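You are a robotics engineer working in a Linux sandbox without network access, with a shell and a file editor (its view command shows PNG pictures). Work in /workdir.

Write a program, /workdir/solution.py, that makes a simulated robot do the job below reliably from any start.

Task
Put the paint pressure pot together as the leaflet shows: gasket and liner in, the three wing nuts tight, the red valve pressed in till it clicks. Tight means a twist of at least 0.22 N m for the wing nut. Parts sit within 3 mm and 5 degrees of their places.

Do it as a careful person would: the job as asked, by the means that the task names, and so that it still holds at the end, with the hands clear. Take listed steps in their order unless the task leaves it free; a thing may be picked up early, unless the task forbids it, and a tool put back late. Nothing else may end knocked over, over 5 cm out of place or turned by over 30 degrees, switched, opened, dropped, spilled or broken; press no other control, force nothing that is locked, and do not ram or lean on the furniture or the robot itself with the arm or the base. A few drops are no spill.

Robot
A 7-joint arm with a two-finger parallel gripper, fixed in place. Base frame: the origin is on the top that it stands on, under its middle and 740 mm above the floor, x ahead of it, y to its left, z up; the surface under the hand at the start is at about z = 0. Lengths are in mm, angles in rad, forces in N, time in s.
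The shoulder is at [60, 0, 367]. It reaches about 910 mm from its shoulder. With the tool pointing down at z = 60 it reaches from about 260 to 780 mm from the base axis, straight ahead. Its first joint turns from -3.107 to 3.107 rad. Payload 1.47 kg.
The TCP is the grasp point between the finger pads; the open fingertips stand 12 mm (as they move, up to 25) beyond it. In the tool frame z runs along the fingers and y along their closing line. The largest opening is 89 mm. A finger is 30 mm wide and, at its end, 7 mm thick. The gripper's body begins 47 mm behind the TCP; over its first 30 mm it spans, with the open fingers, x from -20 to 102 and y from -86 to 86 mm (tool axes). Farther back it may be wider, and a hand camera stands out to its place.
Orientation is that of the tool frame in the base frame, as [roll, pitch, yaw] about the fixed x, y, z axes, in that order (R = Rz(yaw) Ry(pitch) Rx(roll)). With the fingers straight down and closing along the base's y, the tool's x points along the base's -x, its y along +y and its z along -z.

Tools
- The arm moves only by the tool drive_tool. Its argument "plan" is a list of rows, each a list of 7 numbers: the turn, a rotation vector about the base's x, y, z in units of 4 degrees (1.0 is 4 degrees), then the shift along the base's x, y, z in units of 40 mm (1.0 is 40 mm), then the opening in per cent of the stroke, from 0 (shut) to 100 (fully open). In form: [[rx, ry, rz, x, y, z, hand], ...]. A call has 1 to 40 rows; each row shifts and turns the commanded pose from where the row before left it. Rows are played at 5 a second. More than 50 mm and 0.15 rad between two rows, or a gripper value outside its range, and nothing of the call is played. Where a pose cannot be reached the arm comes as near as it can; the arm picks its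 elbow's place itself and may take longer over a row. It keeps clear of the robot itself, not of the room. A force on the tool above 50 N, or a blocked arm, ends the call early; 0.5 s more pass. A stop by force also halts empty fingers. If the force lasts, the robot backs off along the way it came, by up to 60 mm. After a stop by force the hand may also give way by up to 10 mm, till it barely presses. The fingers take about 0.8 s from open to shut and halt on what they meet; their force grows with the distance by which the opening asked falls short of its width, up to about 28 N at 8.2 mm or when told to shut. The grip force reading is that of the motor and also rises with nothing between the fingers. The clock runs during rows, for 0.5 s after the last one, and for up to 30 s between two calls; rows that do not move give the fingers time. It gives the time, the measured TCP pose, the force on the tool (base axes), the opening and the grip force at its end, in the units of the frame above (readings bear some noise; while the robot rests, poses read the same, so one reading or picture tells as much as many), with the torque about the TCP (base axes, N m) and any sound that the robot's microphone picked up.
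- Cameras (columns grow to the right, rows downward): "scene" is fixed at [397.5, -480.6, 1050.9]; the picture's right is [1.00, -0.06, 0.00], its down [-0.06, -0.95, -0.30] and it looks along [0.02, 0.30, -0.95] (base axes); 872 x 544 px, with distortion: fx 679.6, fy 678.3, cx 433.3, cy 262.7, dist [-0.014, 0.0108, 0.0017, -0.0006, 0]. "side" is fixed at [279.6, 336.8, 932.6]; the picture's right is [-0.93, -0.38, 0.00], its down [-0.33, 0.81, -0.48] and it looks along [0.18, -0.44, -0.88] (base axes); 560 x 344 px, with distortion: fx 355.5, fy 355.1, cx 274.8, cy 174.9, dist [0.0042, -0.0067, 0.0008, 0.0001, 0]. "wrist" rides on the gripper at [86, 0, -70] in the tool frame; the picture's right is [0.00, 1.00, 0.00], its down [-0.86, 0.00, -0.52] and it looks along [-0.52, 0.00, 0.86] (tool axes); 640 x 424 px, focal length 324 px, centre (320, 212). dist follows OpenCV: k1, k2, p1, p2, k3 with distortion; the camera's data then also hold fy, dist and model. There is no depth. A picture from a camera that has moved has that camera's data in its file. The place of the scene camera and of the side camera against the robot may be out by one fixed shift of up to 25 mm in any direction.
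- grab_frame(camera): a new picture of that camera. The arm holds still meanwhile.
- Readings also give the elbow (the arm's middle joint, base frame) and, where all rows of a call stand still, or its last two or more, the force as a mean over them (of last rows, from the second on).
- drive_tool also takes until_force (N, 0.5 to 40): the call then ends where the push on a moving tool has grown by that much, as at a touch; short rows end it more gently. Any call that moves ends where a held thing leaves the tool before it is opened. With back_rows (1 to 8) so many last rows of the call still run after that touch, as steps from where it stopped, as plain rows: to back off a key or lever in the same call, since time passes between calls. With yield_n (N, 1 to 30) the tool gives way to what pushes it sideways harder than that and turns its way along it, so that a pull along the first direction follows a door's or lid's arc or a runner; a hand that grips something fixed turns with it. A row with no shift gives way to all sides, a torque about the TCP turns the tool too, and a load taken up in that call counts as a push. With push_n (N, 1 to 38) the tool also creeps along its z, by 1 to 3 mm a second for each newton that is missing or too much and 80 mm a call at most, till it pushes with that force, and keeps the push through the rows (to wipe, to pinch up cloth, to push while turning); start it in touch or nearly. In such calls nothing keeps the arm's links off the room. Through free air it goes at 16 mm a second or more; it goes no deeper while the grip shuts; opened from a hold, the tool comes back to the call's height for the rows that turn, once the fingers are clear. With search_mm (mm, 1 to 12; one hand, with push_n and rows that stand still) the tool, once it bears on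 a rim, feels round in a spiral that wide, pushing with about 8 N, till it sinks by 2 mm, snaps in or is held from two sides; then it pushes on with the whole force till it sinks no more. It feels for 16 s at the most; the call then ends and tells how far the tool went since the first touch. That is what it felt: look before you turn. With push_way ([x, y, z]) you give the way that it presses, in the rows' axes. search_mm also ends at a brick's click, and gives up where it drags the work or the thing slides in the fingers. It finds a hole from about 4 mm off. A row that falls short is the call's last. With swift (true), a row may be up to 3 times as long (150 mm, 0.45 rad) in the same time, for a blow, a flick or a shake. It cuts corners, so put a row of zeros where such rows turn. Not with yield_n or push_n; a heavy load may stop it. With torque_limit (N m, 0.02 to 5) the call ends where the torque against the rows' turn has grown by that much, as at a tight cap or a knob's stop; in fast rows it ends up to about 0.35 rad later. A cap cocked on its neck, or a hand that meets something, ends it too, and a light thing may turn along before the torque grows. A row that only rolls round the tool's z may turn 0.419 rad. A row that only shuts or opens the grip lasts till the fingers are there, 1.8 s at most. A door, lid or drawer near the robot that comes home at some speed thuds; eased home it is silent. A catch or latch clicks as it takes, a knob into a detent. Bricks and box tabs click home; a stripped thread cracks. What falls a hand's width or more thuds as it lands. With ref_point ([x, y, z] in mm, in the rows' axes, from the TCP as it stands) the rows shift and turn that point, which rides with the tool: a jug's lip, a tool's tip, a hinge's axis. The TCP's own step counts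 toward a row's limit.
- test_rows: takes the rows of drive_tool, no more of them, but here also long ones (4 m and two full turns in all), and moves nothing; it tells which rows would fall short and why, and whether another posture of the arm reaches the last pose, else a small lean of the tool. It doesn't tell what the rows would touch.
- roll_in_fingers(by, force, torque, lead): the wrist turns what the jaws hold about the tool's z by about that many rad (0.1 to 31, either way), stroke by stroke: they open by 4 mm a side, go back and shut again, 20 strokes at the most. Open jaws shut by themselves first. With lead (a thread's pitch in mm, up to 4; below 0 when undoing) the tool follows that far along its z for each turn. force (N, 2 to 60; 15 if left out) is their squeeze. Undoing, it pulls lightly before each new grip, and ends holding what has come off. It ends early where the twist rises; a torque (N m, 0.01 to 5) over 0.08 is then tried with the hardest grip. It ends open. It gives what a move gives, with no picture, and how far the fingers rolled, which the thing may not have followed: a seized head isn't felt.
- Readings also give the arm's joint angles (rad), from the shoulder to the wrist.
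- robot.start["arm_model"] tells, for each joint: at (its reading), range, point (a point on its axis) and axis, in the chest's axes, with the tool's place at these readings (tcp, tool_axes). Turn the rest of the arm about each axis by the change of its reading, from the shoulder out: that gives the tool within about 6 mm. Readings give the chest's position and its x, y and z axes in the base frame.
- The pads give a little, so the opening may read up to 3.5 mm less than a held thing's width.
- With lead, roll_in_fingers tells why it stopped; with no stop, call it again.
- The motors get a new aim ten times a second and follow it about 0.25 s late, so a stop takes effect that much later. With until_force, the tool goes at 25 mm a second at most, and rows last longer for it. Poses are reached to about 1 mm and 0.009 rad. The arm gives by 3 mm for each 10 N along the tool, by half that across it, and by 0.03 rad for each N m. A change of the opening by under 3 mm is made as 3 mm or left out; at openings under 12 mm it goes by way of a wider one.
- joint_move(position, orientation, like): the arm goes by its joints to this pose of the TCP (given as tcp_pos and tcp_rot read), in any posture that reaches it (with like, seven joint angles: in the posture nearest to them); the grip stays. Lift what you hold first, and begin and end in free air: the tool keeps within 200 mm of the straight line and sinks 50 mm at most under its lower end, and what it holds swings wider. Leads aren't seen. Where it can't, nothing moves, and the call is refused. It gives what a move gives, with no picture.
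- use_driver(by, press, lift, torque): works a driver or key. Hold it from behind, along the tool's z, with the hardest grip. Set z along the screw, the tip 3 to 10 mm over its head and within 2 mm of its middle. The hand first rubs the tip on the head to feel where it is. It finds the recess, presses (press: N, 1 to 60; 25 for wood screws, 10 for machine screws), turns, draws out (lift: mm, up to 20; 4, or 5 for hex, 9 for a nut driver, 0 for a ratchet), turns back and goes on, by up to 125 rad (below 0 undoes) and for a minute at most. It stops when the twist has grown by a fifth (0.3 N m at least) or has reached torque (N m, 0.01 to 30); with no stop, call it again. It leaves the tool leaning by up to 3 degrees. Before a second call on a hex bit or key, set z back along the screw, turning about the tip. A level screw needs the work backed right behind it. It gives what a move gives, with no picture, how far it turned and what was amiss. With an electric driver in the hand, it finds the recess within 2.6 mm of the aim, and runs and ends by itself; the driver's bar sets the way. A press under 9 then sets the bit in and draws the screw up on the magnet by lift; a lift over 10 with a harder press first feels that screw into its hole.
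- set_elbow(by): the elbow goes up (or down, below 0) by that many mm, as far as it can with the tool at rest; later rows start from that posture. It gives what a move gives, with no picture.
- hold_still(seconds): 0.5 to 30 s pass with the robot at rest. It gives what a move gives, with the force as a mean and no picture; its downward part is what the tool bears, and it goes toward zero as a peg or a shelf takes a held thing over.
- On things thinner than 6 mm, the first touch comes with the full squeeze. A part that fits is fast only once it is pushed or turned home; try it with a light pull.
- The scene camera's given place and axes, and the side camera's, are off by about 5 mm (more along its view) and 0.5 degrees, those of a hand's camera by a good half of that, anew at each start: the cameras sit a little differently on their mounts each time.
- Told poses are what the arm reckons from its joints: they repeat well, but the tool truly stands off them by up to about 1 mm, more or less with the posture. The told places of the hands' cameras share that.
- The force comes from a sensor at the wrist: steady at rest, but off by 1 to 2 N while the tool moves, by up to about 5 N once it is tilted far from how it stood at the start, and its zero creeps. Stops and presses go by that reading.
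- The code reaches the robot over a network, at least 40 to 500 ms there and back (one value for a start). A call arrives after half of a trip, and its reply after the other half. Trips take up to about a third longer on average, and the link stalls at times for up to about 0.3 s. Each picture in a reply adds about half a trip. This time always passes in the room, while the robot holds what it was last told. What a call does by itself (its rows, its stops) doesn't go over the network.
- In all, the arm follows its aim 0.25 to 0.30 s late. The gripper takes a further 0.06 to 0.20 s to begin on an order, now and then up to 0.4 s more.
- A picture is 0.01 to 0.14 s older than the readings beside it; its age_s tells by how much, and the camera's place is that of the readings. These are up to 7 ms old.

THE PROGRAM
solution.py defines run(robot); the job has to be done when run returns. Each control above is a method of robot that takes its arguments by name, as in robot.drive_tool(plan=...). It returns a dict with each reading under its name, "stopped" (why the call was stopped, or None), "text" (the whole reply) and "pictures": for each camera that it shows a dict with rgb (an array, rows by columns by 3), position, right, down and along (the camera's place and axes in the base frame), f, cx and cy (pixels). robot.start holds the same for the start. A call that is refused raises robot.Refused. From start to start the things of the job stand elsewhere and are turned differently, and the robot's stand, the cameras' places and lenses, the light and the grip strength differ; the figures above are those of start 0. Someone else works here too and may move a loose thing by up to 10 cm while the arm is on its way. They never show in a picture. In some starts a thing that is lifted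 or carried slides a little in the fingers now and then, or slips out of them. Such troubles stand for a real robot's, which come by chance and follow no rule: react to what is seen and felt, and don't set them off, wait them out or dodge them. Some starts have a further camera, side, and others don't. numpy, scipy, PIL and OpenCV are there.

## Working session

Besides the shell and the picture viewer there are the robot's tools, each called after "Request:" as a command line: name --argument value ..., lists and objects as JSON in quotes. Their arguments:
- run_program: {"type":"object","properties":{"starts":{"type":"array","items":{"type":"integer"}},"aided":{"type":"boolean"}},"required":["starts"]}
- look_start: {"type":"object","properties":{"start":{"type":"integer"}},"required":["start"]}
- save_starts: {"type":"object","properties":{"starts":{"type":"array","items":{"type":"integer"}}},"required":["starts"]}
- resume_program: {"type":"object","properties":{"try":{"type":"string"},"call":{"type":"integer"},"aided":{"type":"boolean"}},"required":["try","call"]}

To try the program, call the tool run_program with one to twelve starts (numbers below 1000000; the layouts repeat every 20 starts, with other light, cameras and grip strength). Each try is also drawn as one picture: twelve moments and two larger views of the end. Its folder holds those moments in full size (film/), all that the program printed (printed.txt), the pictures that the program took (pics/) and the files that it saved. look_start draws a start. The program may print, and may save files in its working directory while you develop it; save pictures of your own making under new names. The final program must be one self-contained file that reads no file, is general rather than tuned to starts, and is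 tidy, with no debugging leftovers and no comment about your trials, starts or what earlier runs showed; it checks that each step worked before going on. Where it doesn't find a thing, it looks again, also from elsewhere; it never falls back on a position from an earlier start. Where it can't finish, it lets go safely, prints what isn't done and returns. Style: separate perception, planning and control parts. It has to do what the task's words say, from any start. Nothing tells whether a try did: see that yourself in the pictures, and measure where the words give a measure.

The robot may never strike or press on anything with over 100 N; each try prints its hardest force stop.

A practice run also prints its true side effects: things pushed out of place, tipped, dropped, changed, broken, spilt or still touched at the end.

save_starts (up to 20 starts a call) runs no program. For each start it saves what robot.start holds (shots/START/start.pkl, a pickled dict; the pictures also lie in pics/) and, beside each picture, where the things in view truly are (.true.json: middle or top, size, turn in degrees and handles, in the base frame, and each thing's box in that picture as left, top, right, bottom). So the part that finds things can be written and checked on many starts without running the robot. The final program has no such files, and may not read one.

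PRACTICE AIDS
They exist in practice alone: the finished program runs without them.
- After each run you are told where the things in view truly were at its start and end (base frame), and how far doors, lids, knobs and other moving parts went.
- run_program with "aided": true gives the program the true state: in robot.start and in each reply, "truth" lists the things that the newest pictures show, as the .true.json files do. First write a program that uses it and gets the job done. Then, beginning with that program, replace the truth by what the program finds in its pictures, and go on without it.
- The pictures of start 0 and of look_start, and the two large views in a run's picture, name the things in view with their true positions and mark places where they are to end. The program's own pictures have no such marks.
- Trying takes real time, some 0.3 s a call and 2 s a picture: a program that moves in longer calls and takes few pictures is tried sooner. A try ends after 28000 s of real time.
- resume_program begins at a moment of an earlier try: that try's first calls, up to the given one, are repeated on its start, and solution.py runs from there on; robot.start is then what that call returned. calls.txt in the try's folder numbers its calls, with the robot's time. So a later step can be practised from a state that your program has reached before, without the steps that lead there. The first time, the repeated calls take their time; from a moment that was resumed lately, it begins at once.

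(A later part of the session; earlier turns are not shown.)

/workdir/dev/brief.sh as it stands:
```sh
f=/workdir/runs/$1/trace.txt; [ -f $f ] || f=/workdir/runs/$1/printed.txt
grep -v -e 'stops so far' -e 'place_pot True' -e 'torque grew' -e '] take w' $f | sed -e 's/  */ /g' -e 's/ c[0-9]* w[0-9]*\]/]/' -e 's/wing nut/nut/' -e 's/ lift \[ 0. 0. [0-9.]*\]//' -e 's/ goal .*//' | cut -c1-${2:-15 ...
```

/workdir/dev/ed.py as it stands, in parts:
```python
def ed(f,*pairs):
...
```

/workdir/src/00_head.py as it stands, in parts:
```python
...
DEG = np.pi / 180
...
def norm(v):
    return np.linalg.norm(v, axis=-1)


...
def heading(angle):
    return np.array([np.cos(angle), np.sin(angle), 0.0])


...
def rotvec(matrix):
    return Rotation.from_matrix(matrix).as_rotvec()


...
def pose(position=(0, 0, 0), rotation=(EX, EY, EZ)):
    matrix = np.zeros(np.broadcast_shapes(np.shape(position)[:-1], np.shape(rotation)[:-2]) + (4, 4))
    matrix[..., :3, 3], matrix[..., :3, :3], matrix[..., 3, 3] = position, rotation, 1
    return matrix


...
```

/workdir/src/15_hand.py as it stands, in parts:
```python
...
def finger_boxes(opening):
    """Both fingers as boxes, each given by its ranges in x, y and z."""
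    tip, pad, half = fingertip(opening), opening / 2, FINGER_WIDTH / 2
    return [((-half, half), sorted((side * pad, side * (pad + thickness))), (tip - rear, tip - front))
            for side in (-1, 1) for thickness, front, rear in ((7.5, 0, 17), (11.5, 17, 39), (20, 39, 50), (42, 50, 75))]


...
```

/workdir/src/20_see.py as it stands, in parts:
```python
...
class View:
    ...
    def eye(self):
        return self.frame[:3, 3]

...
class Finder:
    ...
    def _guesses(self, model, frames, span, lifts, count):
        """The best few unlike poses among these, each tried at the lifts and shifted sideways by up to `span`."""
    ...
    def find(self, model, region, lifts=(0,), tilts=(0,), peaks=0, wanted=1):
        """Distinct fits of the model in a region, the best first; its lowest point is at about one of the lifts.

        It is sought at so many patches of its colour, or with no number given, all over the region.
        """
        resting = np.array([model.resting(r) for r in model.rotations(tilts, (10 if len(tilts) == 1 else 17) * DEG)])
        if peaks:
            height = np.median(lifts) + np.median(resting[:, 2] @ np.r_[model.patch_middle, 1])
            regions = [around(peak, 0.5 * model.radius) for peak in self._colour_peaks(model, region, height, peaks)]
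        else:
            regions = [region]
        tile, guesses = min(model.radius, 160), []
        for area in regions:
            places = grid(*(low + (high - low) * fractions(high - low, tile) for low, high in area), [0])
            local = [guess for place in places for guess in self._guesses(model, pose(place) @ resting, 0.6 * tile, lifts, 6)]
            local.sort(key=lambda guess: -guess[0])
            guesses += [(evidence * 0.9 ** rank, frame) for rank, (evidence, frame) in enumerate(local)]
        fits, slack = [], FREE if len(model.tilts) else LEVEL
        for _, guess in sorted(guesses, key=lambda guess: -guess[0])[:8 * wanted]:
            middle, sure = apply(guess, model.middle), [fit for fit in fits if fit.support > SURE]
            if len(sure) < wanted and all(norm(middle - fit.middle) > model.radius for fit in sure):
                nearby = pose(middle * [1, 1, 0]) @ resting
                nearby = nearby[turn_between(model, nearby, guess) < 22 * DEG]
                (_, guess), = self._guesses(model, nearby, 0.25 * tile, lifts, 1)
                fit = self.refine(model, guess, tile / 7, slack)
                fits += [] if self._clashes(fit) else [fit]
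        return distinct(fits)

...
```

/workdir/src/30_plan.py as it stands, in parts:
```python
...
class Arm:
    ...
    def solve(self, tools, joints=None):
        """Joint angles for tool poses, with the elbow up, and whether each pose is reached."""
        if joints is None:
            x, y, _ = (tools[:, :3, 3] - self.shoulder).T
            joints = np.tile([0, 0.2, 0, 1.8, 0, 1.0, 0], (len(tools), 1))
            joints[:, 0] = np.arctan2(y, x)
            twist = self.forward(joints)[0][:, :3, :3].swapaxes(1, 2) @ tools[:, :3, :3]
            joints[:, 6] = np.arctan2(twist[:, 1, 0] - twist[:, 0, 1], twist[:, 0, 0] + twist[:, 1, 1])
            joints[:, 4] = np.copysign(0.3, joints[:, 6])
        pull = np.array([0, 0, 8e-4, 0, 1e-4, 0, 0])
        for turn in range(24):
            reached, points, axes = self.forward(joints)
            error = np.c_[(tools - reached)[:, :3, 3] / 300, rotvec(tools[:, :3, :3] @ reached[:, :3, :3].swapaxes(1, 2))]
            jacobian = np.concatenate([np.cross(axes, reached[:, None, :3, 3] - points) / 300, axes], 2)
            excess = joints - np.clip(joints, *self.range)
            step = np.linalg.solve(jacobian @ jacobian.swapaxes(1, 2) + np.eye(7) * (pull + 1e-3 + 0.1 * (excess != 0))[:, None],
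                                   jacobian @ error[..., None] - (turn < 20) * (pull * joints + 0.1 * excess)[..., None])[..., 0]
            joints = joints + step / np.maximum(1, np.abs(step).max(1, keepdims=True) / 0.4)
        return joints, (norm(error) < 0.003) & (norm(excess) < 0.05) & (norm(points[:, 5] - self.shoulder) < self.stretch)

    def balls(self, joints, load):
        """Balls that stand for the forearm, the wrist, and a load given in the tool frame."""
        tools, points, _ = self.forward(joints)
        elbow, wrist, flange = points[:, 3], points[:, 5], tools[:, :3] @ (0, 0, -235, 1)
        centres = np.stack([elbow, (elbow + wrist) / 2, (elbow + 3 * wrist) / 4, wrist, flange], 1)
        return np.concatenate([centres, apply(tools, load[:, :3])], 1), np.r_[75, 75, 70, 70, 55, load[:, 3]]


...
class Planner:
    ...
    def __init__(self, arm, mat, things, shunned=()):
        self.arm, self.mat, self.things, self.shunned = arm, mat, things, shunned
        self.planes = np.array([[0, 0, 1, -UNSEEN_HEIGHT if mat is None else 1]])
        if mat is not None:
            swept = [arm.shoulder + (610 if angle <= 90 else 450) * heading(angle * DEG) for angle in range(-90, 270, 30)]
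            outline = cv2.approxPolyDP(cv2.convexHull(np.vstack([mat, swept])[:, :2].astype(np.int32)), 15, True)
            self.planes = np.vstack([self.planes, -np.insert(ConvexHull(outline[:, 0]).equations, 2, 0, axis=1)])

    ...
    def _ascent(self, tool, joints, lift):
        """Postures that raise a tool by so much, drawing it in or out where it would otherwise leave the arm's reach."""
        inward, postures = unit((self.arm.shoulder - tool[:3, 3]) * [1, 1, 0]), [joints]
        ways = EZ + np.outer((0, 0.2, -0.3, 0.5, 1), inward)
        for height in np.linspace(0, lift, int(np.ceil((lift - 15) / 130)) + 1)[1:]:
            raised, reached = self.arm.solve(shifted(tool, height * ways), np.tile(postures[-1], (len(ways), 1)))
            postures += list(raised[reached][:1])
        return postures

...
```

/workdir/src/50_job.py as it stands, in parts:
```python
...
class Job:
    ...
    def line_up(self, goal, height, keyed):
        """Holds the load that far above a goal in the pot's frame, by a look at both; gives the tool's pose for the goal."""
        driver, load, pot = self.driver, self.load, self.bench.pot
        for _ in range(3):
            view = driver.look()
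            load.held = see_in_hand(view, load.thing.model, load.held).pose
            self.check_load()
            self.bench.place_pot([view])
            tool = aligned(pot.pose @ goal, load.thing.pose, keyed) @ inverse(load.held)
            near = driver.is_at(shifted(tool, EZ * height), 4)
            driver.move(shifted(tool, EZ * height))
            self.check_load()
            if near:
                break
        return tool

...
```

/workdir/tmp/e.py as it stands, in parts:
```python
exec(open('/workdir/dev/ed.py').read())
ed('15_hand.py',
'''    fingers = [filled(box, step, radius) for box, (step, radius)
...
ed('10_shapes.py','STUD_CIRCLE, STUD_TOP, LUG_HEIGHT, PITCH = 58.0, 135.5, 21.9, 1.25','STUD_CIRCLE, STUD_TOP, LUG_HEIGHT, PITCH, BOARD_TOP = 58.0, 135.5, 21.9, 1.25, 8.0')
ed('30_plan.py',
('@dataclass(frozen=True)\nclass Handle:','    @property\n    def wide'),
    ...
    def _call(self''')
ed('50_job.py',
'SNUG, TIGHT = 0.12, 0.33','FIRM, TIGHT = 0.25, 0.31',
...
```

```bash
cd /workdir; python3 - <<'E'
exec(open('dev/ed.py').read())
ed('15_hand.py','''    return [((-half, half), sorted((side * pad, side * (pad + thickness))), (tip - rear, tip - front))
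            for side in (-1, 1) for thickness, front, rear in ((7.5, 0, 17), (11.5, 17, 39), (20, 39, 50), (42, 50, 75))]''',
'''    sections = ((7.5, 0, 17), (11.5, 17, 39), (20, 39, 50), (42, 50, 75))
    return [((-half, half), sorted((side * pad, side * (pad + thickness))), (tip - rear, tip - front))
            for side in (-1, 1) for thickness, front, rear in sections]''')
ed('20_see.py','''            local = [guess for place in places for guess in self._guesses(model, pose(place) @ resting, 0.6 * tile, lifts, 6)]''',
'''            local = [guess for place in places
                     for guess in self._guesses(model, pose(place) @ resting, 0.6 * tile, lifts, 6)]''')
ed('30_plan.py',('''            error = np.c_[(tools - reached)''','''    def balls(self, joints, load):'''),
'''            turns = rotvec(tools[:, :3, :3] @ reached[:, :3, :3].swapaxes(1, 2))
            error = np.c_[(tools - reached)[:, :3, 3] / 300, turns]
            jacobian = np.concatenate([np.cross(axes, reached[:, None, :3, 3] - points) / 300, axes], 2)
            excess = joints - np.clip(joints, *self.range)
            damping = np.eye(7) * (pull + 1e-3 + 0.1 * (excess != 0))[:, None]
            slope = jacobian @ error[..., None] - (turn < 20) * (pull * joints + 0.1 * excess)[..., None]
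            step = np.linalg.solve(jacobian @ jacobian.swapaxes(1, 2) + damping, slope)[..., 0]
            joints = joints + step / np.maximum(1, np.abs(step).max(1, keepdims=True) / 0.4)
        bent = norm(points[:, 5] - self.shoulder) < self.stretch
        return joints, (norm(error) < 0.003) & (norm(excess) < 0.05) & bent

''',
'''            swept = [arm.shoulder + (610 if angle <= 90 else 450) * heading(angle * DEG) for angle in range(-90, 270, 30)]''',
'''            swept = [arm.shoulder + (610 if a <= 90 else 450) * heading(a * DEG) for a in range(-90, 270, 30)]''',
'''"""Postures that raise a tool by so much, drawing it in or out where it would otherwise leave the arm's reach."""''',
'''"""Postures that raise a tool by so much, drawing it in or out where it would else leave the arm's reach."""''')
ed('50_job.py','''"""Holds the load that far above a goal in the pot's frame, by a look at both; gives the tool's pose for the goal."""''',
'''"""Holds the load that far above a goal in the pot's frame, by sight; gives the tool's pose for the goal."""''')
E
awk 'length>120{print FILENAME": "FNR": "length}' src/*.py; sh dev/build.sh;  cd dev; time sh all.sh t_dry.py 260
```

```text
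1915 solution.py
12 dry [9, 4, 4, 4, 9, 8, 6] 143 132 rad (-2.9, 'lid board', 'lid') ['lid:w7 c4.2 60/68'] 35s
20 dry [9, 4, 4, 4, 9, 8, 6] 124 108 rad (7.0, 'pot', 'nuts') ['wing nut:w4 c2.8 30/30'] 33s
21 dry [9, 4, 4, 4, 9, 8, 6] 126 102 rad (6.5, 'pot', 'nuts') [] 28s
22 dry [9, 4, 4, 4, 9, 8, 6] 119 101 rad (7.0, 'pot', 'nuts') [] 26s
23 dry [9, 4, 4, 4, 9, 8, 6] 125 110 rad (7.0, 'pot', 'nuts') [] 26s
24 dry [9, 4, 4, 4, 9, 8, 6] 123 101 rad (7.0, 'pot', 'nuts') [] 27s
25 dry [9, 4, 4, 4, 9, 8, 6] 130 103 rad (7.0, 'lid', 'nuts') [] 30s
26 dry [9, 4, 4, 4, 9, 8, 6] 124 105 rad (7.0, 'pot', 'nuts') [] 28s
27 dry [9, 4, 4, 4, 9, 8, 6] 129 122 rad (7.0, 'pot', 'nuts') ['lid:w26 c2.4 42/70', 'SINK', 'SINK'] 30s
28 dry [9, 4, 4, 4, 9, 8, 6] 128 117 rad (6.9, 'pot', 'liner') [] 26s
29 dry [9, 4, 4, 4, 9, 8, 6] 124 104 rad (7.0, 'pot', 'nuts') [] 28s
30 dry [9, 4, 4, 4, 9, 8, 6] 124 109 rad (7.0, 'pot', 'nuts') [] 28s
31 dry [9, 4, 4, 4, 9, 8, 6] 124 107 rad (7.0, 'pot', 'nuts') [] 26s
33 dry [9, 4, 4, 4, 9, 8, 6] 119 103 rad (7.0, 'pot', 'nuts') [] 28s
34 dry [9, 4, 4, 4, 9, 8, 6] 123 110 rad (7.0, 'pot', 'nuts') [] 27s
35 dry [9, 4, 4, 4, 9, 8, 6] 121 108 rad (7.0, 'pot', 'nuts') [] 28s
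36 dry [9, 4, 4, 4, 9, 8, 6] 133 123 rad (7.0, 'pot', 'liner') ['wing nut:w37 c5.7 10/90', 'SINK'] 32s
37 dry [9, 4, 4, 4, 9, 8, 6] 126 106 rad (7.0, 'pot', 'nuts') ['wing nut:w37 c2.8 40/40'] 32s
38 dry [9, 4, 4, 4, 9, 8, 6] 125 100 rad (7.0, 'pot', 'nuts') [] 28s
39 dry [9, 4, 4, 4, 9, 8, 6] 127 97 rad (7.0, 'pot', 'nuts') [] 26s
real	4m53.845s
user	9m31.639s
sys	0m1.115s
```

Request:
run_program --starts '[66,70,71,73,74,77,60,67,72,76,63,75]' --aided true

```text
start 66: the program ran to its end; ended at 997 s after 444 calls; force stops 0; side effects: none; picture: runs/025_start66/film.png
truly, at the start (base frame, mm): blue pressure pot middle [424.0, -162.0, 68.0], turned -34.0 degrees; black gasket middle [223.0, 95.0, 20.0], turned -47.0 degrees; white liner cup middle [324.0, -41.0, 46.0], turned 120.0 degrees; pot lid middle [681.0, -276.0, 70.0], turned -51.0 degrees; red relief valve middle [769.0, -347.0, 20.0], turned -45.0 degrees; wing nut middle [606.0, -147.0, 12.0], turned 29.0 degrees; wing nut middle [591.0, -367.0, 20.0], turned 160.0 degrees; wing nut middle [628.0, -405.0, 20.0], turned 14.0 degrees
truly, at the end (base frame, mm): blue pressure pot middle [423.0, -160.0, 68.0], turned -35.0 degrees; black gasket middle [423.0, -160.0, 94.0], turned 3.0 degrees; white liner cup middle [424.0, -160.0, 64.0], turned 117.0 degrees; pot lid middle [429.0, -153.0, 89.0], turned -35.0 degrees; red relief valve middle [423.0, -161.0, 156.0], turned -17.0 degrees; wing nut middle [456.0, -113.0, 130.0], turned 98.0 degrees; wing nut middle [447.0, -213.0, 130.0], turned 66.0 degrees; wing nut middle [365.0, -155.0, 130.0], turned -47.0 degrees; lid board middle [644.0, -306.0, 39.0], turned -51.0 degrees; paint pot leaflet middle [701.0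, 97.0, 133.0], turned -46.0 degrees
Trying again: the wing nut has moved.

start 70: the program ran to its end; ended at 914 s after 422 calls; force stops 0; side effects: none; picture: runs/025_start70/film.png
truly, at the start (base frame, mm): blue pressure pot middle [436.0, -92.0, 68.0], turned 45.0 degrees; black gasket middle [283.0, 52.0, 20.0], turned -43.0 degrees; white liner cup middle [496.0, 138.0, 46.0], turned -54.0 degrees; pot lid middle [699.0, -228.0, 70.0], turned -45.0 degrees; red relief valve middle [522.0, -247.0, 20.0], turned -52.0 degrees; wing nut middle [758.0, -369.0, 12.0], turned -22.0 degrees; wing nut middle [618.0, -282.0, 20.0], turned -79.0 degrees; wing nut middle [658.0, -361.0, 20.0], turned 20.0 degrees; gasket board middle [314.0, 85.0, 9.0], turned -43.0 degrees; paint pot leaflet middle [715.0, 167.0, 133.0], turned -45.0 degrees
truly, at the end (base frame, mm): blue pressure pot middle [436.0, -92.0, 68.0], turned 45.0 degrees; black gasket middle [435.0, -92.0, 94.0], turned -7.0 degrees; white liner cup middle [437.0, -92.0, 64.0], turned -82.0 degrees; pot lid middle [445.0, -90.0, 89.0], turned -75.0 degrees; red relief valve middle [435.0, -93.0, 156.0], turned -38.0 degrees; wing nut middle [492.0, -77.0, 130.0], turned -100.0 degrees; wing nut middle [395.0, -51.0, 130.0], turned -80.0 degrees; wing nut middle [421.0, -148.0, 130.0], turned -36.0 degrees; paint pot leaflet middle [715.0, 167.0, 133.0], turned -45.0 degrees; gasket board middle [314.0, 85.0, 9.0], turned -43.0 degrees; lid board middle [665.0, -262.0, 39.0], turned -45.0 degrees

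start 71: the program ran to its end; ended at 837 s after 431 calls; force stops 0; side effects: none; picture: runs/025_start71/film.png
truly, at the start (base frame, mm): blue pressure pot middle [451.0, 294.0, 68.0], turned -154.0 degrees; black gasket middle [149.0, 303.0, 20.0], turned -26.0 degrees; white liner cup middle [329.0, 140.0, 46.0], turned 24.0 degrees; pot lid middle [705.0, 333.0, 70.0], turned 0.0 degrees; red relief valve middle [622.0, 209.0, 28.0], turned 154.0 degrees; wing nut middle [657.0, 433.0, 12.0], turned -92.0 degrees; wing nut middle [711.0, 162.0, 13.0], turned -98.0 degrees; wing nut middle [751.0, 211.0, 20.0], turned -65.0 degrees
truly, at the end (base frame, mm): blue pressure pot middle [450.0, 292.0, 68.0], turned -155.0 degrees; black gasket middle [451.0, 292.0, 94.0], turned -102.0 degrees; white liner cup middle [451.0, 293.0, 64.0], turned 49.0 degrees; pot lid middle [456.0, 300.0, 89.0], turned -35.0 degrees; red relief valve middle [450.0, 292.0, 156.0], turned 169.0 degrees; wing nut middle [475.0, 240.0, 130.0], turned 173.0 degrees; wing nut middle [393.0, 297.0, 130.0], turned 127.0 degrees; wing nut middle [483.0, 340.0, 130.0], turned -49.0 degrees; paint pot leaflet middle [436.0, 617.0, 133.0], turned 1.0 degrees; gasket board middle [168.0, 344.0, 9.0], turned -26.0 degrees; lid board middle [705.0, 285.0, 39.0], turned 0.0 degrees

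start 73: the program ran to its end; ended at 815 s after 429 calls; force stops 0; side effects: none; picture: runs/025_start73/film.png
truly, at the start (base frame, mm): blue pressure pot middle [530.0, -43.0, 68.0], turned -101.0 degrees; black gasket middle [278.0, 98.0, 20.0], turned -66.0 degrees; white liner cup middle [349.0, 216.0, 54.0], turned -85.0 degrees; pot lid middle [728.0, -268.0, 70.0], turned -44.0 degrees; red relief valve middle [642.0, -229.0, 28.0], turned -158.0 degrees; wing nut middle [585.0, -203.0, 12.0], turned 169.0 degrees; wing nut middle [626.0, -359.0, 20.0], turned -17.0 degrees; wing nut middle [716.0, -393.0, 20.0], turned 123.0 degrees; gasket board middle [320.0, 116.0, 9.0], turned -66.0 degrees
truly, at the end (base frame, mm): blue pressure pot middle [531.0, -43.0, 68.0], turned -101.0 degrees; black gasket middle [532.0, -42.0, 94.0], turned -35.0 degrees; white liner cup middle [531.0, -43.0, 64.0], turned -112.0 degrees; pot lid middle [528.0, -34.0, 89.0], turned 18.0 degrees; red relief valve middle [531.0, -43.0, 156.0], turned -144.0 degrees; wing nut middle [588.0, -54.0, 130.0], turned 125.0 degrees; wing nut middle [512.0, 12.0, 130.0], turned 4.0 degrees; wing nut middle [492.0, -86.0, 130.0], turned 167.0 degrees; paint pot leaflet middle [747.0, 95.0, 133.0], turned -42.0 degrees; gasket board middle [320.0, 116.0, 9.0], turned -66.0 degrees
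Trying again: the wing nut has moved.
Trying again: the wing nut has moved.

start 74: the program ran to its end; ended at 901 s after 415 calls; force stops 0; side effects: none; picture: runs/025_start74/film.png
truly, at the start (base frame, mm): blue pressure pot middle [393.0, 30.0, 68.0], turned 159.0 degrees; black gasket middle [192.0, 176.0, 20.0], turned -32.0 degrees; white liner cup middle [248.0, 336.0, 50.0], turned 173.0 degrees; pot lid middle [587.0, -117.0, 70.0], turned -44.0 degrees; red relief valve middle [650.0, -304.0, 20.0], turned -75.0 degrees; wing nut middle [718.0, -86.0, 12.0], turned -77.0 degrees; wing nut middle [527.0, -192.0, 20.0], turned 173.0 degrees; wing nut middle [525.0, -261.0, 20.0], turned -69.0 degrees; paint pot leaflet middle [574.0, 240.0, 133.0], turned -41.0 degrees
truly, at the end (base frame, mm): blue pressure pot middle [391.0, 29.0, 68.0], turned 159.0 degrees; black gasket middle [391.0, 29.0, 94.0], turned -6.0 degrees; pot lid middle [401.0, 30.0, 89.0], turned -81.0 degrees; red relief valve middle [391.0, 28.0, 156.0], turned -38.0 degrees; wing nut middle [449.0, 38.0, 130.0], turned -53.0 degrees; wing nut middle [371.0, -26.0, 130.0], turned 134.0 degrees; wing nut middle [355.0, 74.0, 130.0], turned -58.0 degrees; paint pot leaflet middle [574.0, 240.0, 133.0], turned -41.0 degrees; lid board middle [553.0, -151.0, 39.0], turned -44.0 degrees

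start 77: the program ran to its end; ended at 1431 s after 676 calls; force stops 0; side effects: none; picture: runs/025_start77/film.png
truly, at the start (base frame, mm): blue pressure pot middle [441.0, -120.0, 68.0], turned 143.0 degrees; black gasket middle [194.0, 140.0, 20.0], turned -9.0 degrees; white liner cup middle [425.0, 91.0, 46.0], turned -101.0 degrees; pot lid middle [663.0, -192.0, 70.0], turned -45.0 degrees; red relief valve middle [726.0, -125.0, 20.0], turned 62.0 degrees; wing nut middle [840.0, -263.0, 12.0], turned 55.0 degrees; wing nut middle [554.0, -303.0, 20.0], turned 165.0 degrees; wing nut middle [623.0, -326.0, 20.0], turned 20.0 degrees; paint pot leaflet middle [658.0, 202.0, 133.0], turned -44.0 degrees; gasket board middle [201.0, 185.0, 9.0], turned -9.0 degrees
truly, at the end (base frame, mm): blue pressure pot middle [440.0, -121.0, 68.0], turned 142.0 degrees; black gasket middle [439.0, -121.0, 94.0], turned -22.0 degrees; white liner cup middle [441.0, -122.0, 64.0], turned -113.0 degrees; pot lid middle [449.0, -123.0, 89.0], turned -98.0 degrees; red relief valve middle [509.0, 52.0, 20.0], turned -10.0 degrees; wing nut middle [497.0, -130.0, 130.0], turned 39.0 degrees; wing nut middle [404.0, -167.0, 130.0], turned -78.0 degrees; wing nut middle [418.0, -67.0, 130.0], turned -118.0 degrees; lid board middle [629.0, -227.0, 39.0], turned -45.0 degrees; paint pot leaflet middle [658.0, 202.0, 133.0], turned -44.0 degrees
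Trying again: the liner has moved.
Trying again: the wing nut slipped out of the fingers.
Trying again: the wing nut slipped out of the fingers.
Trying again: the wing nut slipped out of the fingers.
Trying again: the valve slipped out of the fingers.
Trying again: the valve slipped out of the fingers.
Stopped, as no valve is to be seen. Not done: the valve.

start 60: the program ran to its end; ended at 871 s after 454 calls; force stops 0; side effects: none; picture: runs/025_start60/film.png
truly, at the start (base frame, mm): blue pressure pot middle [475.0, -151.0, 68.0], turned -3.0 degrees; black gasket middle [283.0, 136.0, 20.0], turned -57.0 degrees; white liner cup middle [305.0, -96.0, 46.0], turned 152.0 degrees; pot lid middle [713.0, -247.0, 70.0], turned -32.0 degrees; red relief valve middle [568.0, -270.0, 20.0], turned 96.0 degrees; wing nut middle [779.0, -321.0, 20.0], turned 147.0 degrees; wing nut middle [643.0, -335.0, 20.0], turned -160.0 degrees; wing nut middle [704.0, -386.0, 20.0], turned 33.0 degrees; paint pot leaflet middle [732.0, 47.0, 133.0], turned -50.0 degrees
truly, at the end (base frame, mm): blue pressure pot middle [475.0, -151.0, 68.0], turned -4.0 degrees; black gasket middle [475.0, -150.0, 94.0], turned -49.0 degrees; white liner cup middle [475.0, -151.0, 64.0], turned 156.0 degrees; pot lid middle [476.0, -141.0, 89.0], turned -4.0 degrees; red relief valve middle [475.0, -151.0, 156.0], turned 99.0 degrees; wing nut middle [478.0, -93.0, 130.0], turned 88.0 degrees; wing nut middle [423.0, -176.0, 130.0], turned 116.0 degrees; wing nut middle [523.0, -183.0, 130.0], turned -1.0 degrees; paint pot leaflet middle [732.0, 47.0, 133.0], turned -50.0 degrees; lid board middle [687.0, -288.0, 39.0], turned -32.0 degrees

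start 67: the program ran to its end; ended at 530 s after 231 calls; force stops 0; side effects: none; picture: runs/025_start67/film.png
truly, at the start (base frame, mm): blue pressure pot middle [468.0, 135.0, 68.0], turned -13.0 degrees; black gasket middle [180.0, 196.0, 20.0], turned -33.0 degrees; white liner cup middle [259.0, 312.0, 54.0], turned -91.0 degrees; pot lid middle [766.0, 277.0, 50.0], turned 144.0 degrees; red relief valve middle [542.0, 16.0, 20.0], turned 164.0 degrees; wing nut middle [853.0, 50.0, 12.0], turned 164.0 degrees; wing nut middle [711.0, 117.0, 20.0], turned 101.0 degrees; wing nut middle [759.0, 62.0, 12.0], turned 78.0 degrees; paint pot leaflet middle [394.0, 489.0, 133.0], turned -1.0 degrees; gasket board middle [205.0, 234.0, 9.0], turned -33.0 degrees
truly, at the end (base frame, mm): blue pressure pot middle [468.0, 135.0, 68.0], turned -13.0 degrees; black gasket middle [468.0, 134.0, 95.0], turned 45.0 degrees; white liner cup middle [468.0, 135.0, 64.0], turned -141.0 degrees; pot lid middle [1003.0, 456.0, 58.0], turned 148.0 degrees; red relief valve middle [542.0, 16.0, 20.0], turned 164.0 degrees; wing nut middle [853.0, 50.0, 12.0], turned 164.0 degrees; wing nut middle [711.0, 117.0, 20.0], turned 101.0 degrees; wing nut middle [759.0, 62.0, 12.0], turned 78.0 degrees; lid board middle [709.0, 192.0, 39.0], turned 1.0 degrees
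Trying again: the lid slipped out of the fingers.
Stopped, as no lid is to be seen. Not done: the lid, the wing nuts, the valve.

start 72: the program ran to its end; ended at 1104 s after 576 calls; force stops 0; side effects: none; picture: runs/025_start72/film.png
truly, at the start (base frame, mm): blue pressure pot middle [392.0, -53.0, 68.0], turned 163.0 degrees; black gasket middle [214.0, 104.0, 20.0], turned -38.0 degrees; white liner cup middle [380.0, 336.0, 46.0], turned 117.0 degrees; pot lid middle [585.0, 12.0, 58.0], turned -177.0 degrees; red relief valve middle [757.0, -256.0, 20.0], turned -146.0 degrees; wing nut middle [591.0, -458.0, 12.0], turned -6.0 degrees; wing nut middle [544.0, -315.0, 12.0], turned 2.0 degrees; wing nut middle [623.0, -327.0, 20.0], turned 21.0 degrees
truly, at the end (base frame, mm): blue pressure pot middle [392.0, -53.0, 68.0], turned 163.0 degrees; black gasket middle [392.0, -53.0, 94.0], turned -7.0 degrees; white liner cup middle [393.0, -53.0, 64.0], turned 92.0 degrees; pot lid middle [389.0, -63.0, 89.0], turned 163.0 degrees; red relief valve middle [391.0, -53.0, 156.0], turned 122.0 degrees; wing nut middle [353.0, -10.0, 130.0], turned -72.0 degrees; wing nut middle [449.0, -40.0, 130.0], turned -64.0 degrees; wing nut middle [375.0, -108.0, 130.0], turned -32.0 degrees; paint pot leaflet middle [625.0, 183.0, 133.0], turned -47.0 degrees; lid board middle [629.0, -227.0, 39.0], turned -45.0 degrees; gasket board middle [242.0, 140.0, 9.0], turned -38.0 degrees
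Trying again: the lid slipped out of the fingers.
Trying again: the lid slipped out of the fingers.
Trying again: the valve slipped out of the fingers.
Trying again: the arm finds no clear way.

start 76: the program ran to its end; ended at 931 s after 450 calls; force stops 0; side effects: none; picture: runs/025_start76/film.png
truly, at the start (base frame, mm): blue pressure pot middle [390.0, -129.0, 68.0], turned -79.0 degrees; black gasket middle [236.0, 79.0, 20.0], turned -38.0 degrees; white liner cup middle [311.0, 242.0, 49.0], turned 135.0 degrees; pot lid middle [600.0, -208.0, 70.0], turned -26.0 degrees; red relief valve middle [561.0, -83.0, 20.0], turned 135.0 degrees; wing nut middle [681.0, -327.0, 8.0], turned -135.0 degrees; wing nut middle [543.0, -326.0, 20.0], turned -104.0 degrees; wing nut middle [572.0, -367.0, 20.0], turned 110.0 degrees; paint pot leaflet middle [599.0, 158.0, 133.0], turned -50.0 degrees; gasket board middle [264.0, 115.0, 9.0], turned -38.0 degrees
truly, at the end (base frame, mm): blue pressure pot middle [390.0, -129.0, 68.0], turned -80.0 degrees; black gasket middle [390.0, -128.0, 94.0], turned -10.0 degrees; white liner cup middle [390.0, -129.0, 64.0], turned 60.0 degrees; pot lid middle [399.0, -128.0, 89.0], turned -80.0 degrees; red relief valve middle [389.0, -129.0, 156.0], turned 120.0 degrees; wing nut middle [447.0, -119.0, 130.0], turned -100.0 degrees; wing nut middle [352.0, -84.0, 130.0], turned -120.0 degrees; wing nut middle [370.0, -183.0, 130.0], turned 103.0 degrees; lid board middle [571.0, -263.0, 39.0], turned -49.0 degrees; paint pot leaflet middle [599.0, 158.0, 133.0], turned -50.0 degrees

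start 63: the program ran to its end; ended at 926 s after 579 calls; force stops 0; side effects: none; picture: runs/025_start63/film.png
truly, at the start (base frame, mm): blue pressure pot middle [441.0, -26.0, 68.0], turned -119.0 degrees; black gasket middle [224.0, 196.0, 20.0], turned -66.0 degrees; white liner cup middle [389.0, 144.0, 49.0], turned 98.0 degrees; pot lid middle [646.0, -145.0, 68.0], turned -26.0 degrees; red relief valve middle [411.0, -255.0, 20.0], turned -163.0 degrees; wing nut middle [603.0, -400.0, 12.0], turned -70.0 degrees; wing nut middle [576.0, -279.0, 20.0], turned 55.0 degrees; wing nut middle [625.0, -314.0, 20.0], turned -163.0 degrees
truly, at the end (base frame, mm): blue pressure pot middle [429.0, -1.0, 68.0], turned -124.0 degrees; black gasket middle [430.0, -1.0, 95.0], turned -174.0 degrees; white liner cup middle [429.0, -2.0, 64.0], turned 72.0 degrees; pot lid middle [430.0, 8.0, 89.0], turned -3.0 degrees; red relief valve middle [411.0, -255.0, 20.0], turned -163.0 degrees; wing nut middle [410.0, -429.0, 12.0], turned -60.0 degrees; wing nut middle [433.0, 57.0, 137.0], turned -82.0 degrees; wing nut middle [625.0, -314.0, 20.0], turned -163.0 degrees; lid board middle [629.0, -226.0, 39.0], turned -45.0 degrees
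Trying again: the wing nut does not go in.
Trying again: the wing nut does not go in.
Trying again: the wing nut does not go in.
Trying again: the wing nut does not go in.
Trying again: the wing nut slipped out of the fingers.
Trying again: the fingers missed the wing nut.
Trying again: the wing nut does not go in.
Trying again: the wing nut does not go in.
Trying again: the wing nut does not go in.
Stopped, as 9 attempts did not do it. Not done: the wing nuts, the valve.

start 75: the program ran to its end; ended at 834 s after 453 calls; force stops 0; side effects: none; picture: runs/025_start75/film.png
truly, at the start (base frame, mm): blue pressure pot middle [340.0, 65.0, 68.0], turned -46.0 degrees; black gasket middle [152.0, 262.0, 20.0], turned -74.0 degrees; white liner cup middle [423.0, 166.0, 46.0], turned 118.0 degrees; pot lid middle [589.0, -111.0, 65.0], turned 29.0 degrees; red relief valve middle [441.0, -9.0, 20.0], turned 28.0 degrees; wing nut middle [532.0, 55.0, 12.0], turned -50.0 degrees; wing nut middle [512.0, -199.0, 20.0], turned 47.0 degrees; wing nut middle [551.0, -252.0, 20.0], turned 12.0 degrees; paint pot leaflet middle [553.0, 282.0, 133.0], turned -44.0 degrees; gasket board middle [196.0, 275.0, 9.0], turned -74.0 degrees
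truly, at the end (base frame, mm): blue pressure pot middle [338.0, 65.0, 68.0], turned -46.0 degrees; black gasket middle [338.0, 64.0, 94.0], turned 150.0 degrees; white liner cup middle [338.0, 65.0, 64.0], turned 75.0 degrees; pot lid middle [329.0, 67.0, 89.0], turned 74.0 degrees; red relief valve middle [338.0, 64.0, 156.0], turned 44.0 degrees; wing nut middle [380.0, 105.0, 130.0], turned -23.0 degrees; wing nut middle [283.0, 81.0, 130.0], turned -58.0 degrees; wing nut middle [352.0, 9.0, 130.0], turned -6.0 degrees; paint pot leaflet middle [553.0, 282.0, 133.0], turned -44.0 degrees; lid board middle [571.0, -154.0, 39.0], turned -53.0 degrees
Trying again: the wing nut has moved.
```

```bash
cd /workdir; sh dev/brief.sh 025_start63 170 | head -90; grep place_pot runs/025_start63/trace.txt | sed -e 's/  */ /g' | cut -c1-140 | head -24
```

```text
[27 39s] survey cam [-0. -1.7 4.5] [-0.2 -0. 0.1]
 leaflet [642.5 204.8 0. ] T0.0 Y-50 s0.82 
 lid board [ 629.2 -226.9 0. ] T0.0 Y-45 s0.94 
 gasket board [265.7 213. 0. ] T0.0 Y-66 s0.81 
 pot [441.2 -26.3 0. ] T0.0 Y1 s0.83 
 gasket [225.1 195. 18.1] T0.1 Y-1 s0.87 
 liner [386.4 150. 5.3] T9.6 Y10 s0.90 
 lid [ 641.2 -154.5 77. ] T3.7 Y94 s0.84 
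 valve [ 412.1 -254.5 1.5] T1.8 Y-4 s0.76 
 nut [ 576.1 -280.2 8.6] T1.7 Y55 s0.76 
 nut [ 602.5 -399.6 0.2] T1.0 Y110 s0.74 
 nut [ 624.6 -314.7 8.2] T1.3 Y17 s0.74 
[27 39s] Done: finding the parts.
[33 57s] place 2v gasket [224.9 194.9 17.2] T0.0 Y1 s0.84 | err [ 0.9 -1.1 -0.2] T0 Y-66.0
[33 57s] to_seat w18 cost 0.62 lean 10/10 tipz -1.7
[44 74s] see_in_hand d [ 0.9 -0.2 0.4] r [ 0.2 -0.2 0.9] w16.5 gasket [441. -25.7 151.3] T0.1 Y-105 s0.68 | err [ 1. -0.7 -0.1] T0 Y-170.0
[47 79s] see_in_hand d [-0.1 0.5 0. ] r [0.1 0.1 0.5] w16.5 gasket [441.4 -27.1 114. ] T0.0 Y-106 s0.62 | err [ 0.4 -0.1 -0.4] T0 Y-170.0
[49 83s] move False left [ 0.5 0.1 10.5] F [-0.5, -0.4, 0.8]
[56 90s] place 2v gasket [442. -26.6 91.9] T0.0 Y-103 s0.78 | err [-0. -0.6 -0.5] T0 Y-170.0
[56 90s] Done: the gasket.
[60 96s] place 2v liner [386.3 150.3 4.8] T9.4 Y16 s0.92 | err [ 0.4 -0.5 0.8] T9 Y98.0
[65 105s] place 4v liner [386.5 150.3 4.8] T9.5 Y7 s0.90 | err [ 0.6 -0.6 0.8] T9 Y98.0
[65 105s] to_seat w58 cost 0.06 lean 9/0 tipz 73.0
[75 120s] see_in_hand d [-0.5 0. 0.6] r [-0.3 -0.2 0.2] w56.8 liner [440.6 -25.5 152.5] T0.4 Y-15 s0.81 | err [-0.1 -0.5 0.2] T0 Y77.0
[78 125s] see_in_hand d [ 0.1 -0.1 -0.2] r [ 0. -0. -0.7] w56.8 liner [440.9 -26.3 108.2] T0.2 Y-14 s0.83 | err [-0.1 -0.4 -0.1] T0 Y77.0
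[80 133s] move False left [-0.2 -0.1 9.2] F [-0.4, -0.5, 0.7]
[87 140s] place 2v liner [441. -26. 18.2] T0.0 Y-6 s0.94 | err [ 0. -0. -0.1] T0 Y76.0
[87 140s] Done: the liner.
[91 148s] place 2v lid [ 641.5 -154.6 76.3] T3.8 Y94 s0.76 | err [ 0. -1.1 -0.1] T4 Y-26.0
[95 159s] place 4v lid [ 641.4 -154.5 76.3] T3.8 Y94 s0.74 | err [-0. -1. -0.1] T4 Y-26.0
[95 159s] to_seat w26 cost 0.01 lean 4/0 tipz 27.0
[105 176s] see_in_hand d [ 0.1 -0.2 -1.2] r [-0.2 -0.3 -0.1] w26.0 lid [441.3 -27. 218.7] T0.6 Y121 s0.71 | err [ 0.1 -0.1 -0.4] T0 Y1.0
[108 182s] see_in_hand d [-0. 0.2 -0. ] r [ 0.1 0.1 -0. ] w26.0 lid [440.8 -27.2 144.5] T0.2 Y121 s0.72 | err [ 0.7 -0.2 -0.5] T0 Y1.0
[110 186s] move False left [ 0.1 -0.1 30.6] F [0.7, -0.3, -2.5]
[112 192s] move False left [-0.1 -0. 3.3] F [0.9, -0.6, -2.5]
[119 200s] place 2v lid [440.8 -26.8 96.7] T0.0 Y121 s0.74 | err [ 0.6 -0.8 -0.3] T0 Y1.0
[119 200s] Done: the lid.
[124 208s] place 2v nut [ 576.5 -280. 8. ] T0.0 Y55 s0.82 | err [ 0.5 -1. -0.4] T0 Y55.0
[124 208s] to_seat w18 cost 0.20 lean 0/0 tipz 2.5
[135 225s] see_in_hand d [6.3 0.3 1.3] r [ 0.9 5. -4.9] w16.7 nut [448.3 31.5 142.9] T5.1 Y21 s0.57 | err [ 6.2 -0.7 5.5] T0 Y23.0
[137 227s] see_in_hand d [-0.3 -0.2 0.7] r [-0.1 -1.5 -0.1] w16.7 nut [440.6 31.9 144.5] T1.6 Y21 s0.64 | err [ 6. -0.1 5.1] T5 Y23.0
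[139 230s] move False left [ 0.7 -0.1 18. ] F [0.3, -1.1, 0.1]
[141 234s] move False left [ 1. -0.3 17.9] F [0.1, -0.6, 0.6]
[143 239s] move False left [ 0.1 -0.2 18.2] F [0.6, -0.5, 0.0]
[145 243s] move False left [ 0.1 0.5 17.9] F [0.7, -1.0, 0.2]
[147 247s] move False left [-0.6 -0.2 18.2] F [0.8, -0.5, 0.0]
[151 249s] see_in_hand d [-1.5 -0.3 0.9] r [-0.4 -1.2 -0.7] w16.7 nut [438.8 31.8 143.2] T1.3 Y16 s0.68 | err [ 4.1 -1.2 3.8] T4 Y17.0
[153 252s] move False left [ 0.1 -0. 16.9] F [0.6, -1.2, -0.4]
[155 257s] move False left [ 2.8 -0.1 7.2] F [0.7, -0.9, -1.9]
[157 261s] move False left [2.3 0.1 7.2] F [3.2, 0.3, -0.7]
[159 266s] move False left [-0.1 1.2 7.1] F [3.3, 0.0, -0.6]
[161 270s] move False left [-0.2 1.1 7.1] F [2.3, 1.9, -0.5]
[162 271s] move True left [-5.8 -4.2 -9.2] F [0.7, -3.4, -20.6]
[162 271s] Trying again: the nut does not go in.
[163 272s] ! joint_move ['stopped: the held thing left the tool; the commanded pose is now the measured one']
[165 274s] move True left [-3.3 0.1 -3.2] F [0.5, -0.8, -0.8]
[170 280s] place_pot False 2v pot [435.4 -26.6 0. ] T0.0 Y13 s0.83 | err [ 0.4 -0.6 0. ] T0 Y-115.0
[170 280s] place 2v nut [ 362.6 -107. 37.5] T139.5 Y-88 s0.47 | err [ -68.1 -146.5 -109.3] T0 Y-20.0
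[176 292s] place 4v nut [ 226.8 -158.1 24.8] T89.0 Y33 s0.60 | err [-197. -199.9 -113. ] T0 Y-20.0
[182 305s] place 4v nut [ 211.7 -182.6 0. ] T0.0 Y90 s0.00 | err [-218.3 -214.6 -126.4] T0 Y-20.0
[188 316s] place 2v nut [ 603. -400.1 0. ] T0.0 Y109 s0.76 | err [ 0. -0.1 -0.4] T0 Y-70.0
[188 316s] to_seat w18 cost 0.16 lean 0/0 tipz 2.5
[198 332s] see_in_hand d [ 0.8 0.1 -0.7] r [ 0.2 -0.4 1.4] w16.7 nut [424.9 29.9 148.2] T0.3 Y-153 s0.42 | err [ 1. -0.2 -0.2] T1 Y36.0
[198 332s] place_pot False 1v pot [435.8 -26.2 0. ] T0.0 Y13 s0.83 | err [ 0.8 -0.2 0. ] T0 Y-115.0
[199 334s] move True left [ 1.5 -0.3 4. ] F [3.0, -3.2, 6.1]
[200 334s] see_in_hand d [ 0.4 0.1 -0.3] r [ 0.3 -0. -0.1] w16.7 nut [424.9 30.2 148.7] T0.5 Y-153 s0.41 | err [0.8 0.1 0.3] T1 Y36.0
[200 334s] place_pot False 1v pot [435.8 -26.2 0. ] T0.0 Y13 s0.83 | err [ 0.8 -0.2 0. ] T0 Y-115.0
[201 336s] move True left [2.1 0.4 4.2] F [2.1, -4.0, 13.5]
[202 336s] see_in_hand d [ 0.5 0.1 -0.1] r [0.3 0.1 0.9] w16.7 nut [425.7 30.8 148.9] T0.5 Y-154 s0.44 | err [ 1.6 -0.2 0.5] T1 Y36.0
[203 337s] move True left [3.2 0.4 3.9] F [4.8, -3.2, 18.4]
[204 338s] move False left [ 2.3 0.8 25.5] F [-0.3, -2.0, 2.1]
[206 342s] move False left [ 1.8 0.2 25.5] F [1.9, -0.2, 0.9]
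[208 347s] move False left [ 0.2 -0.8 25.8] F [2.6, -2.0, 1.2]
[210 351s] move False left [ 0.9 0.5 26. ] F [2.4, -2.2, 1.3]
[212 355s] move False left [-0.9 -0.2 26. ] F [0.8, -0.3, 0.6]
[213 356s] move True left [-0.6 -0.2 4.7] F [-3.5, -1.2, 11.5]
[215 357s] place_pot False 1v pot [435.8 -26.1 0. ] T0.0 Y13 s0.83 | err [ 0.8 -0.1 0. ] T0 Y-115.0
[222 369s] see_in_hand d [ 0.2 0.1 -0.5] r [ 0.2 -0.7 -1.3] w16.7 nut [426. 30. 148.6] T0.0 Y-151 s0.39 | err [1. 0. 1.2] T0 Y36.0
[223 371s] move True left [ 3. -0.3 4.1] F [6.0, -4.4, 11.1]
[224 371s] see_in_hand d [0.2 0.2 0. ] r [ 0.3 -0.1 1.7] w16.7 nut [426.1 29.9 148.6] T0.4 Y-153 s0.47 | err [ 2.1 -0.1 1.2] T0 Y36.0
[225 372s] move True left [ 2.4 -0.4 4.1] F [4.6, -6.2, 18.6]
[226 372s] see_in_hand d [-0.1 0.1 -0.1] r [ 0.3 -0.2 0.4] w16.7 nut [425.9 30.2 148.7] T0.4 Y-154 s0.52 | err [1.9 0.1 1.3] T0 Y36.0
[227 374s] move True left [ 2.9 -0.4 4.1] F [6.9, -6.4, 24.7]
[228 375s] move False left [ 2.1 0.3 25.1] F [0.1, -1.1, 1.9]
[230 379s] move False left [ 2. -0.8 25. ] F [1.6, -0.5, 0.4]
[232 383s] move False left [ 0.5 0.2 25.5] F [2.0, -2.0, 1.4]
[234 388s] move False left [-1.8 1.1 26. ] F [-0.1, -1.0, 2.4]
[236 392s] move False left [-0.2 -1.4 24.7] F [-0.4, -0.8, 1.1]
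[237 393s] move True left [ 0.7 -0.7 3.8] F [-3.8, -2.7, 9.2]
[237 393s] Trying again: the nut does not go in.
[43 74s c22 w165] place_pot True 1v pot [441.5 -26.1 0. ] T0.0 Y1 s0.83 | err [ 0.5 -0.1 0. ] T0 Y-119.0
[44 74s c22 w169] place_pot True 1v pot [441.6 -26.3 0. ] T0.0 Y1 s0.83 | err [ 0.6 -0.3 0. ] T0 Y-119.0
[47 79s c23 w179] place_pot True 1v pot [441.6 -26.1 0. ] T0.0 Y1 s0.83 | err [ 0.6 -0.1 0. ] T0 Y-119.0
[56 90s c24 w196] place_pot True 2v pot [441.3 -26.3 0. ] T0.0 Y1 s0.83 | err [ 0.3 -0.3 0. ] T0 Y-119.0
[74 120s c30 w237] place_pot True 1v pot [441.1 -26.5 0. ] T0.0 Y0 s0.83 | err [ 0.1 -0.5 0. ] T0 Y-119.0
[75 120s c30 w239] place_pot True 1v pot [441. -26.4 0. ] T0.0 Y0 s0.83 | err [-0. -0.4 0. ] T0 Y-119.0
[78 125s c31 w246] place_pot True 1v pot [441.1 -26.2 0. ] T0.0 Y1 s0.83 | err [ 0.1 -0.2 0. ] T0 Y-119.0
[87 140s c32 w266] place_pot True 2v pot [441.2 -26.2 0. ] T0.0 Y0 s0.83 | err [ 0.2 -0.2 0. ] T0 Y-119.0
[104 176s c37 w304] place_pot True 1v pot [441.1 -26.3 0. ] T0.0 Y0 s0.83 | err [ 0.1 -0.3 0. ] T0 Y-119.0
[105 176s c38 w306] place_pot True 1v pot [441.2 -26.4 0. ] T0.0 Y0 s0.83 | err [ 0.2 -0.4 0. ] T0 Y-119.0
[108 182s c39 w313] place_pot True 1v pot [441.2 -26.4 0. ] T0.0 Y1 s0.83 | err [ 0.2 -0.4 0. ] T0 Y-119.0
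[119 200s c40 w337] place_pot True 2v pot [441.2 -26.3 0. ] T0.0 Y1 s0.83 | err [ 0.2 -0.3 0. ] T0 Y-119.0
[134 225s c44 w368] place_pot True 1v pot [441.4 -26.3 0. ] T0.0 Y1 s0.83 | err [ 0.4 -0.3 0. ] T0 Y-119.0
[135 225s c45 w371] place_pot True 1v pot [441.4 -26.3 0. ] T0.0 Y1 s0.83 | err [ 0.4 -0.3 0. ] T0 Y-119.0
[137 227s c45 w374] place_pot True 1v pot [441.3 -26.2 0. ] T0.0 Y1 s0.83 | err [ 0.3 -0.2 0. ] T0 Y-119.0
[150 249s c45 w441] place_pot True 1v pot [441.6 -26.3 0. ] T0.0 Y1 s0.83 | err [ 0.6 -0.3 0. ] T0 Y-119.0
[151 249s c46 w443] place_pot True 1v pot [441.5 -26.3 0. ] T0.0 Y1 s0.83 | err [ 0.5 -0.3 0. ] T0 Y-119.0
[170 280s c48 w494] place_pot False 2v pot [435.4 -26.6 0. ] T0.0 Y13 s0.83 | err [ 0.4 -0.6 0. ] T0 Y-115.0
[197 332s c64 w566] place_pot True 1v pot [435.8 -26.2 0. ] T0.0 Y13 s0.83 | err [ 0.8 -0.2 0. ] T0 Y-115.0
[198 332s c65 w569] place_pot False 1v pot [435.8 -26.2 0. ] T0.0 Y13 s0.83 | err [ 0.8 -0.2 0. ] T0 Y-115.0
[200 334s c65 w574] place_pot False 1v pot [435.8 -26.2 0. ] T0.0 Y13 s0.83 | err [ 0.8 -0.2 0. ] T0 Y-115.0
[202 336s c66 w579] place_pot True 1v pot [435.8 -26.1 0. ] T0.0 Y13 s0.83 | err [ 0.8 -0.1 0. ] T0 Y-115.0
[215 357s c66 w634] place_pot False 1v pot [435.8 -26.1 0. ] T0.0 Y13 s0.83 | err [ 0.8 -0.1 0. ] T0 Y-115.0
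[220 365s c68 w649] place_pot True 2v pot [435.3 -26.4 0. ] T0.0 Y12 s0.83 | err [ 0.3 -0.4 0. ] T0 Y-115.0
```

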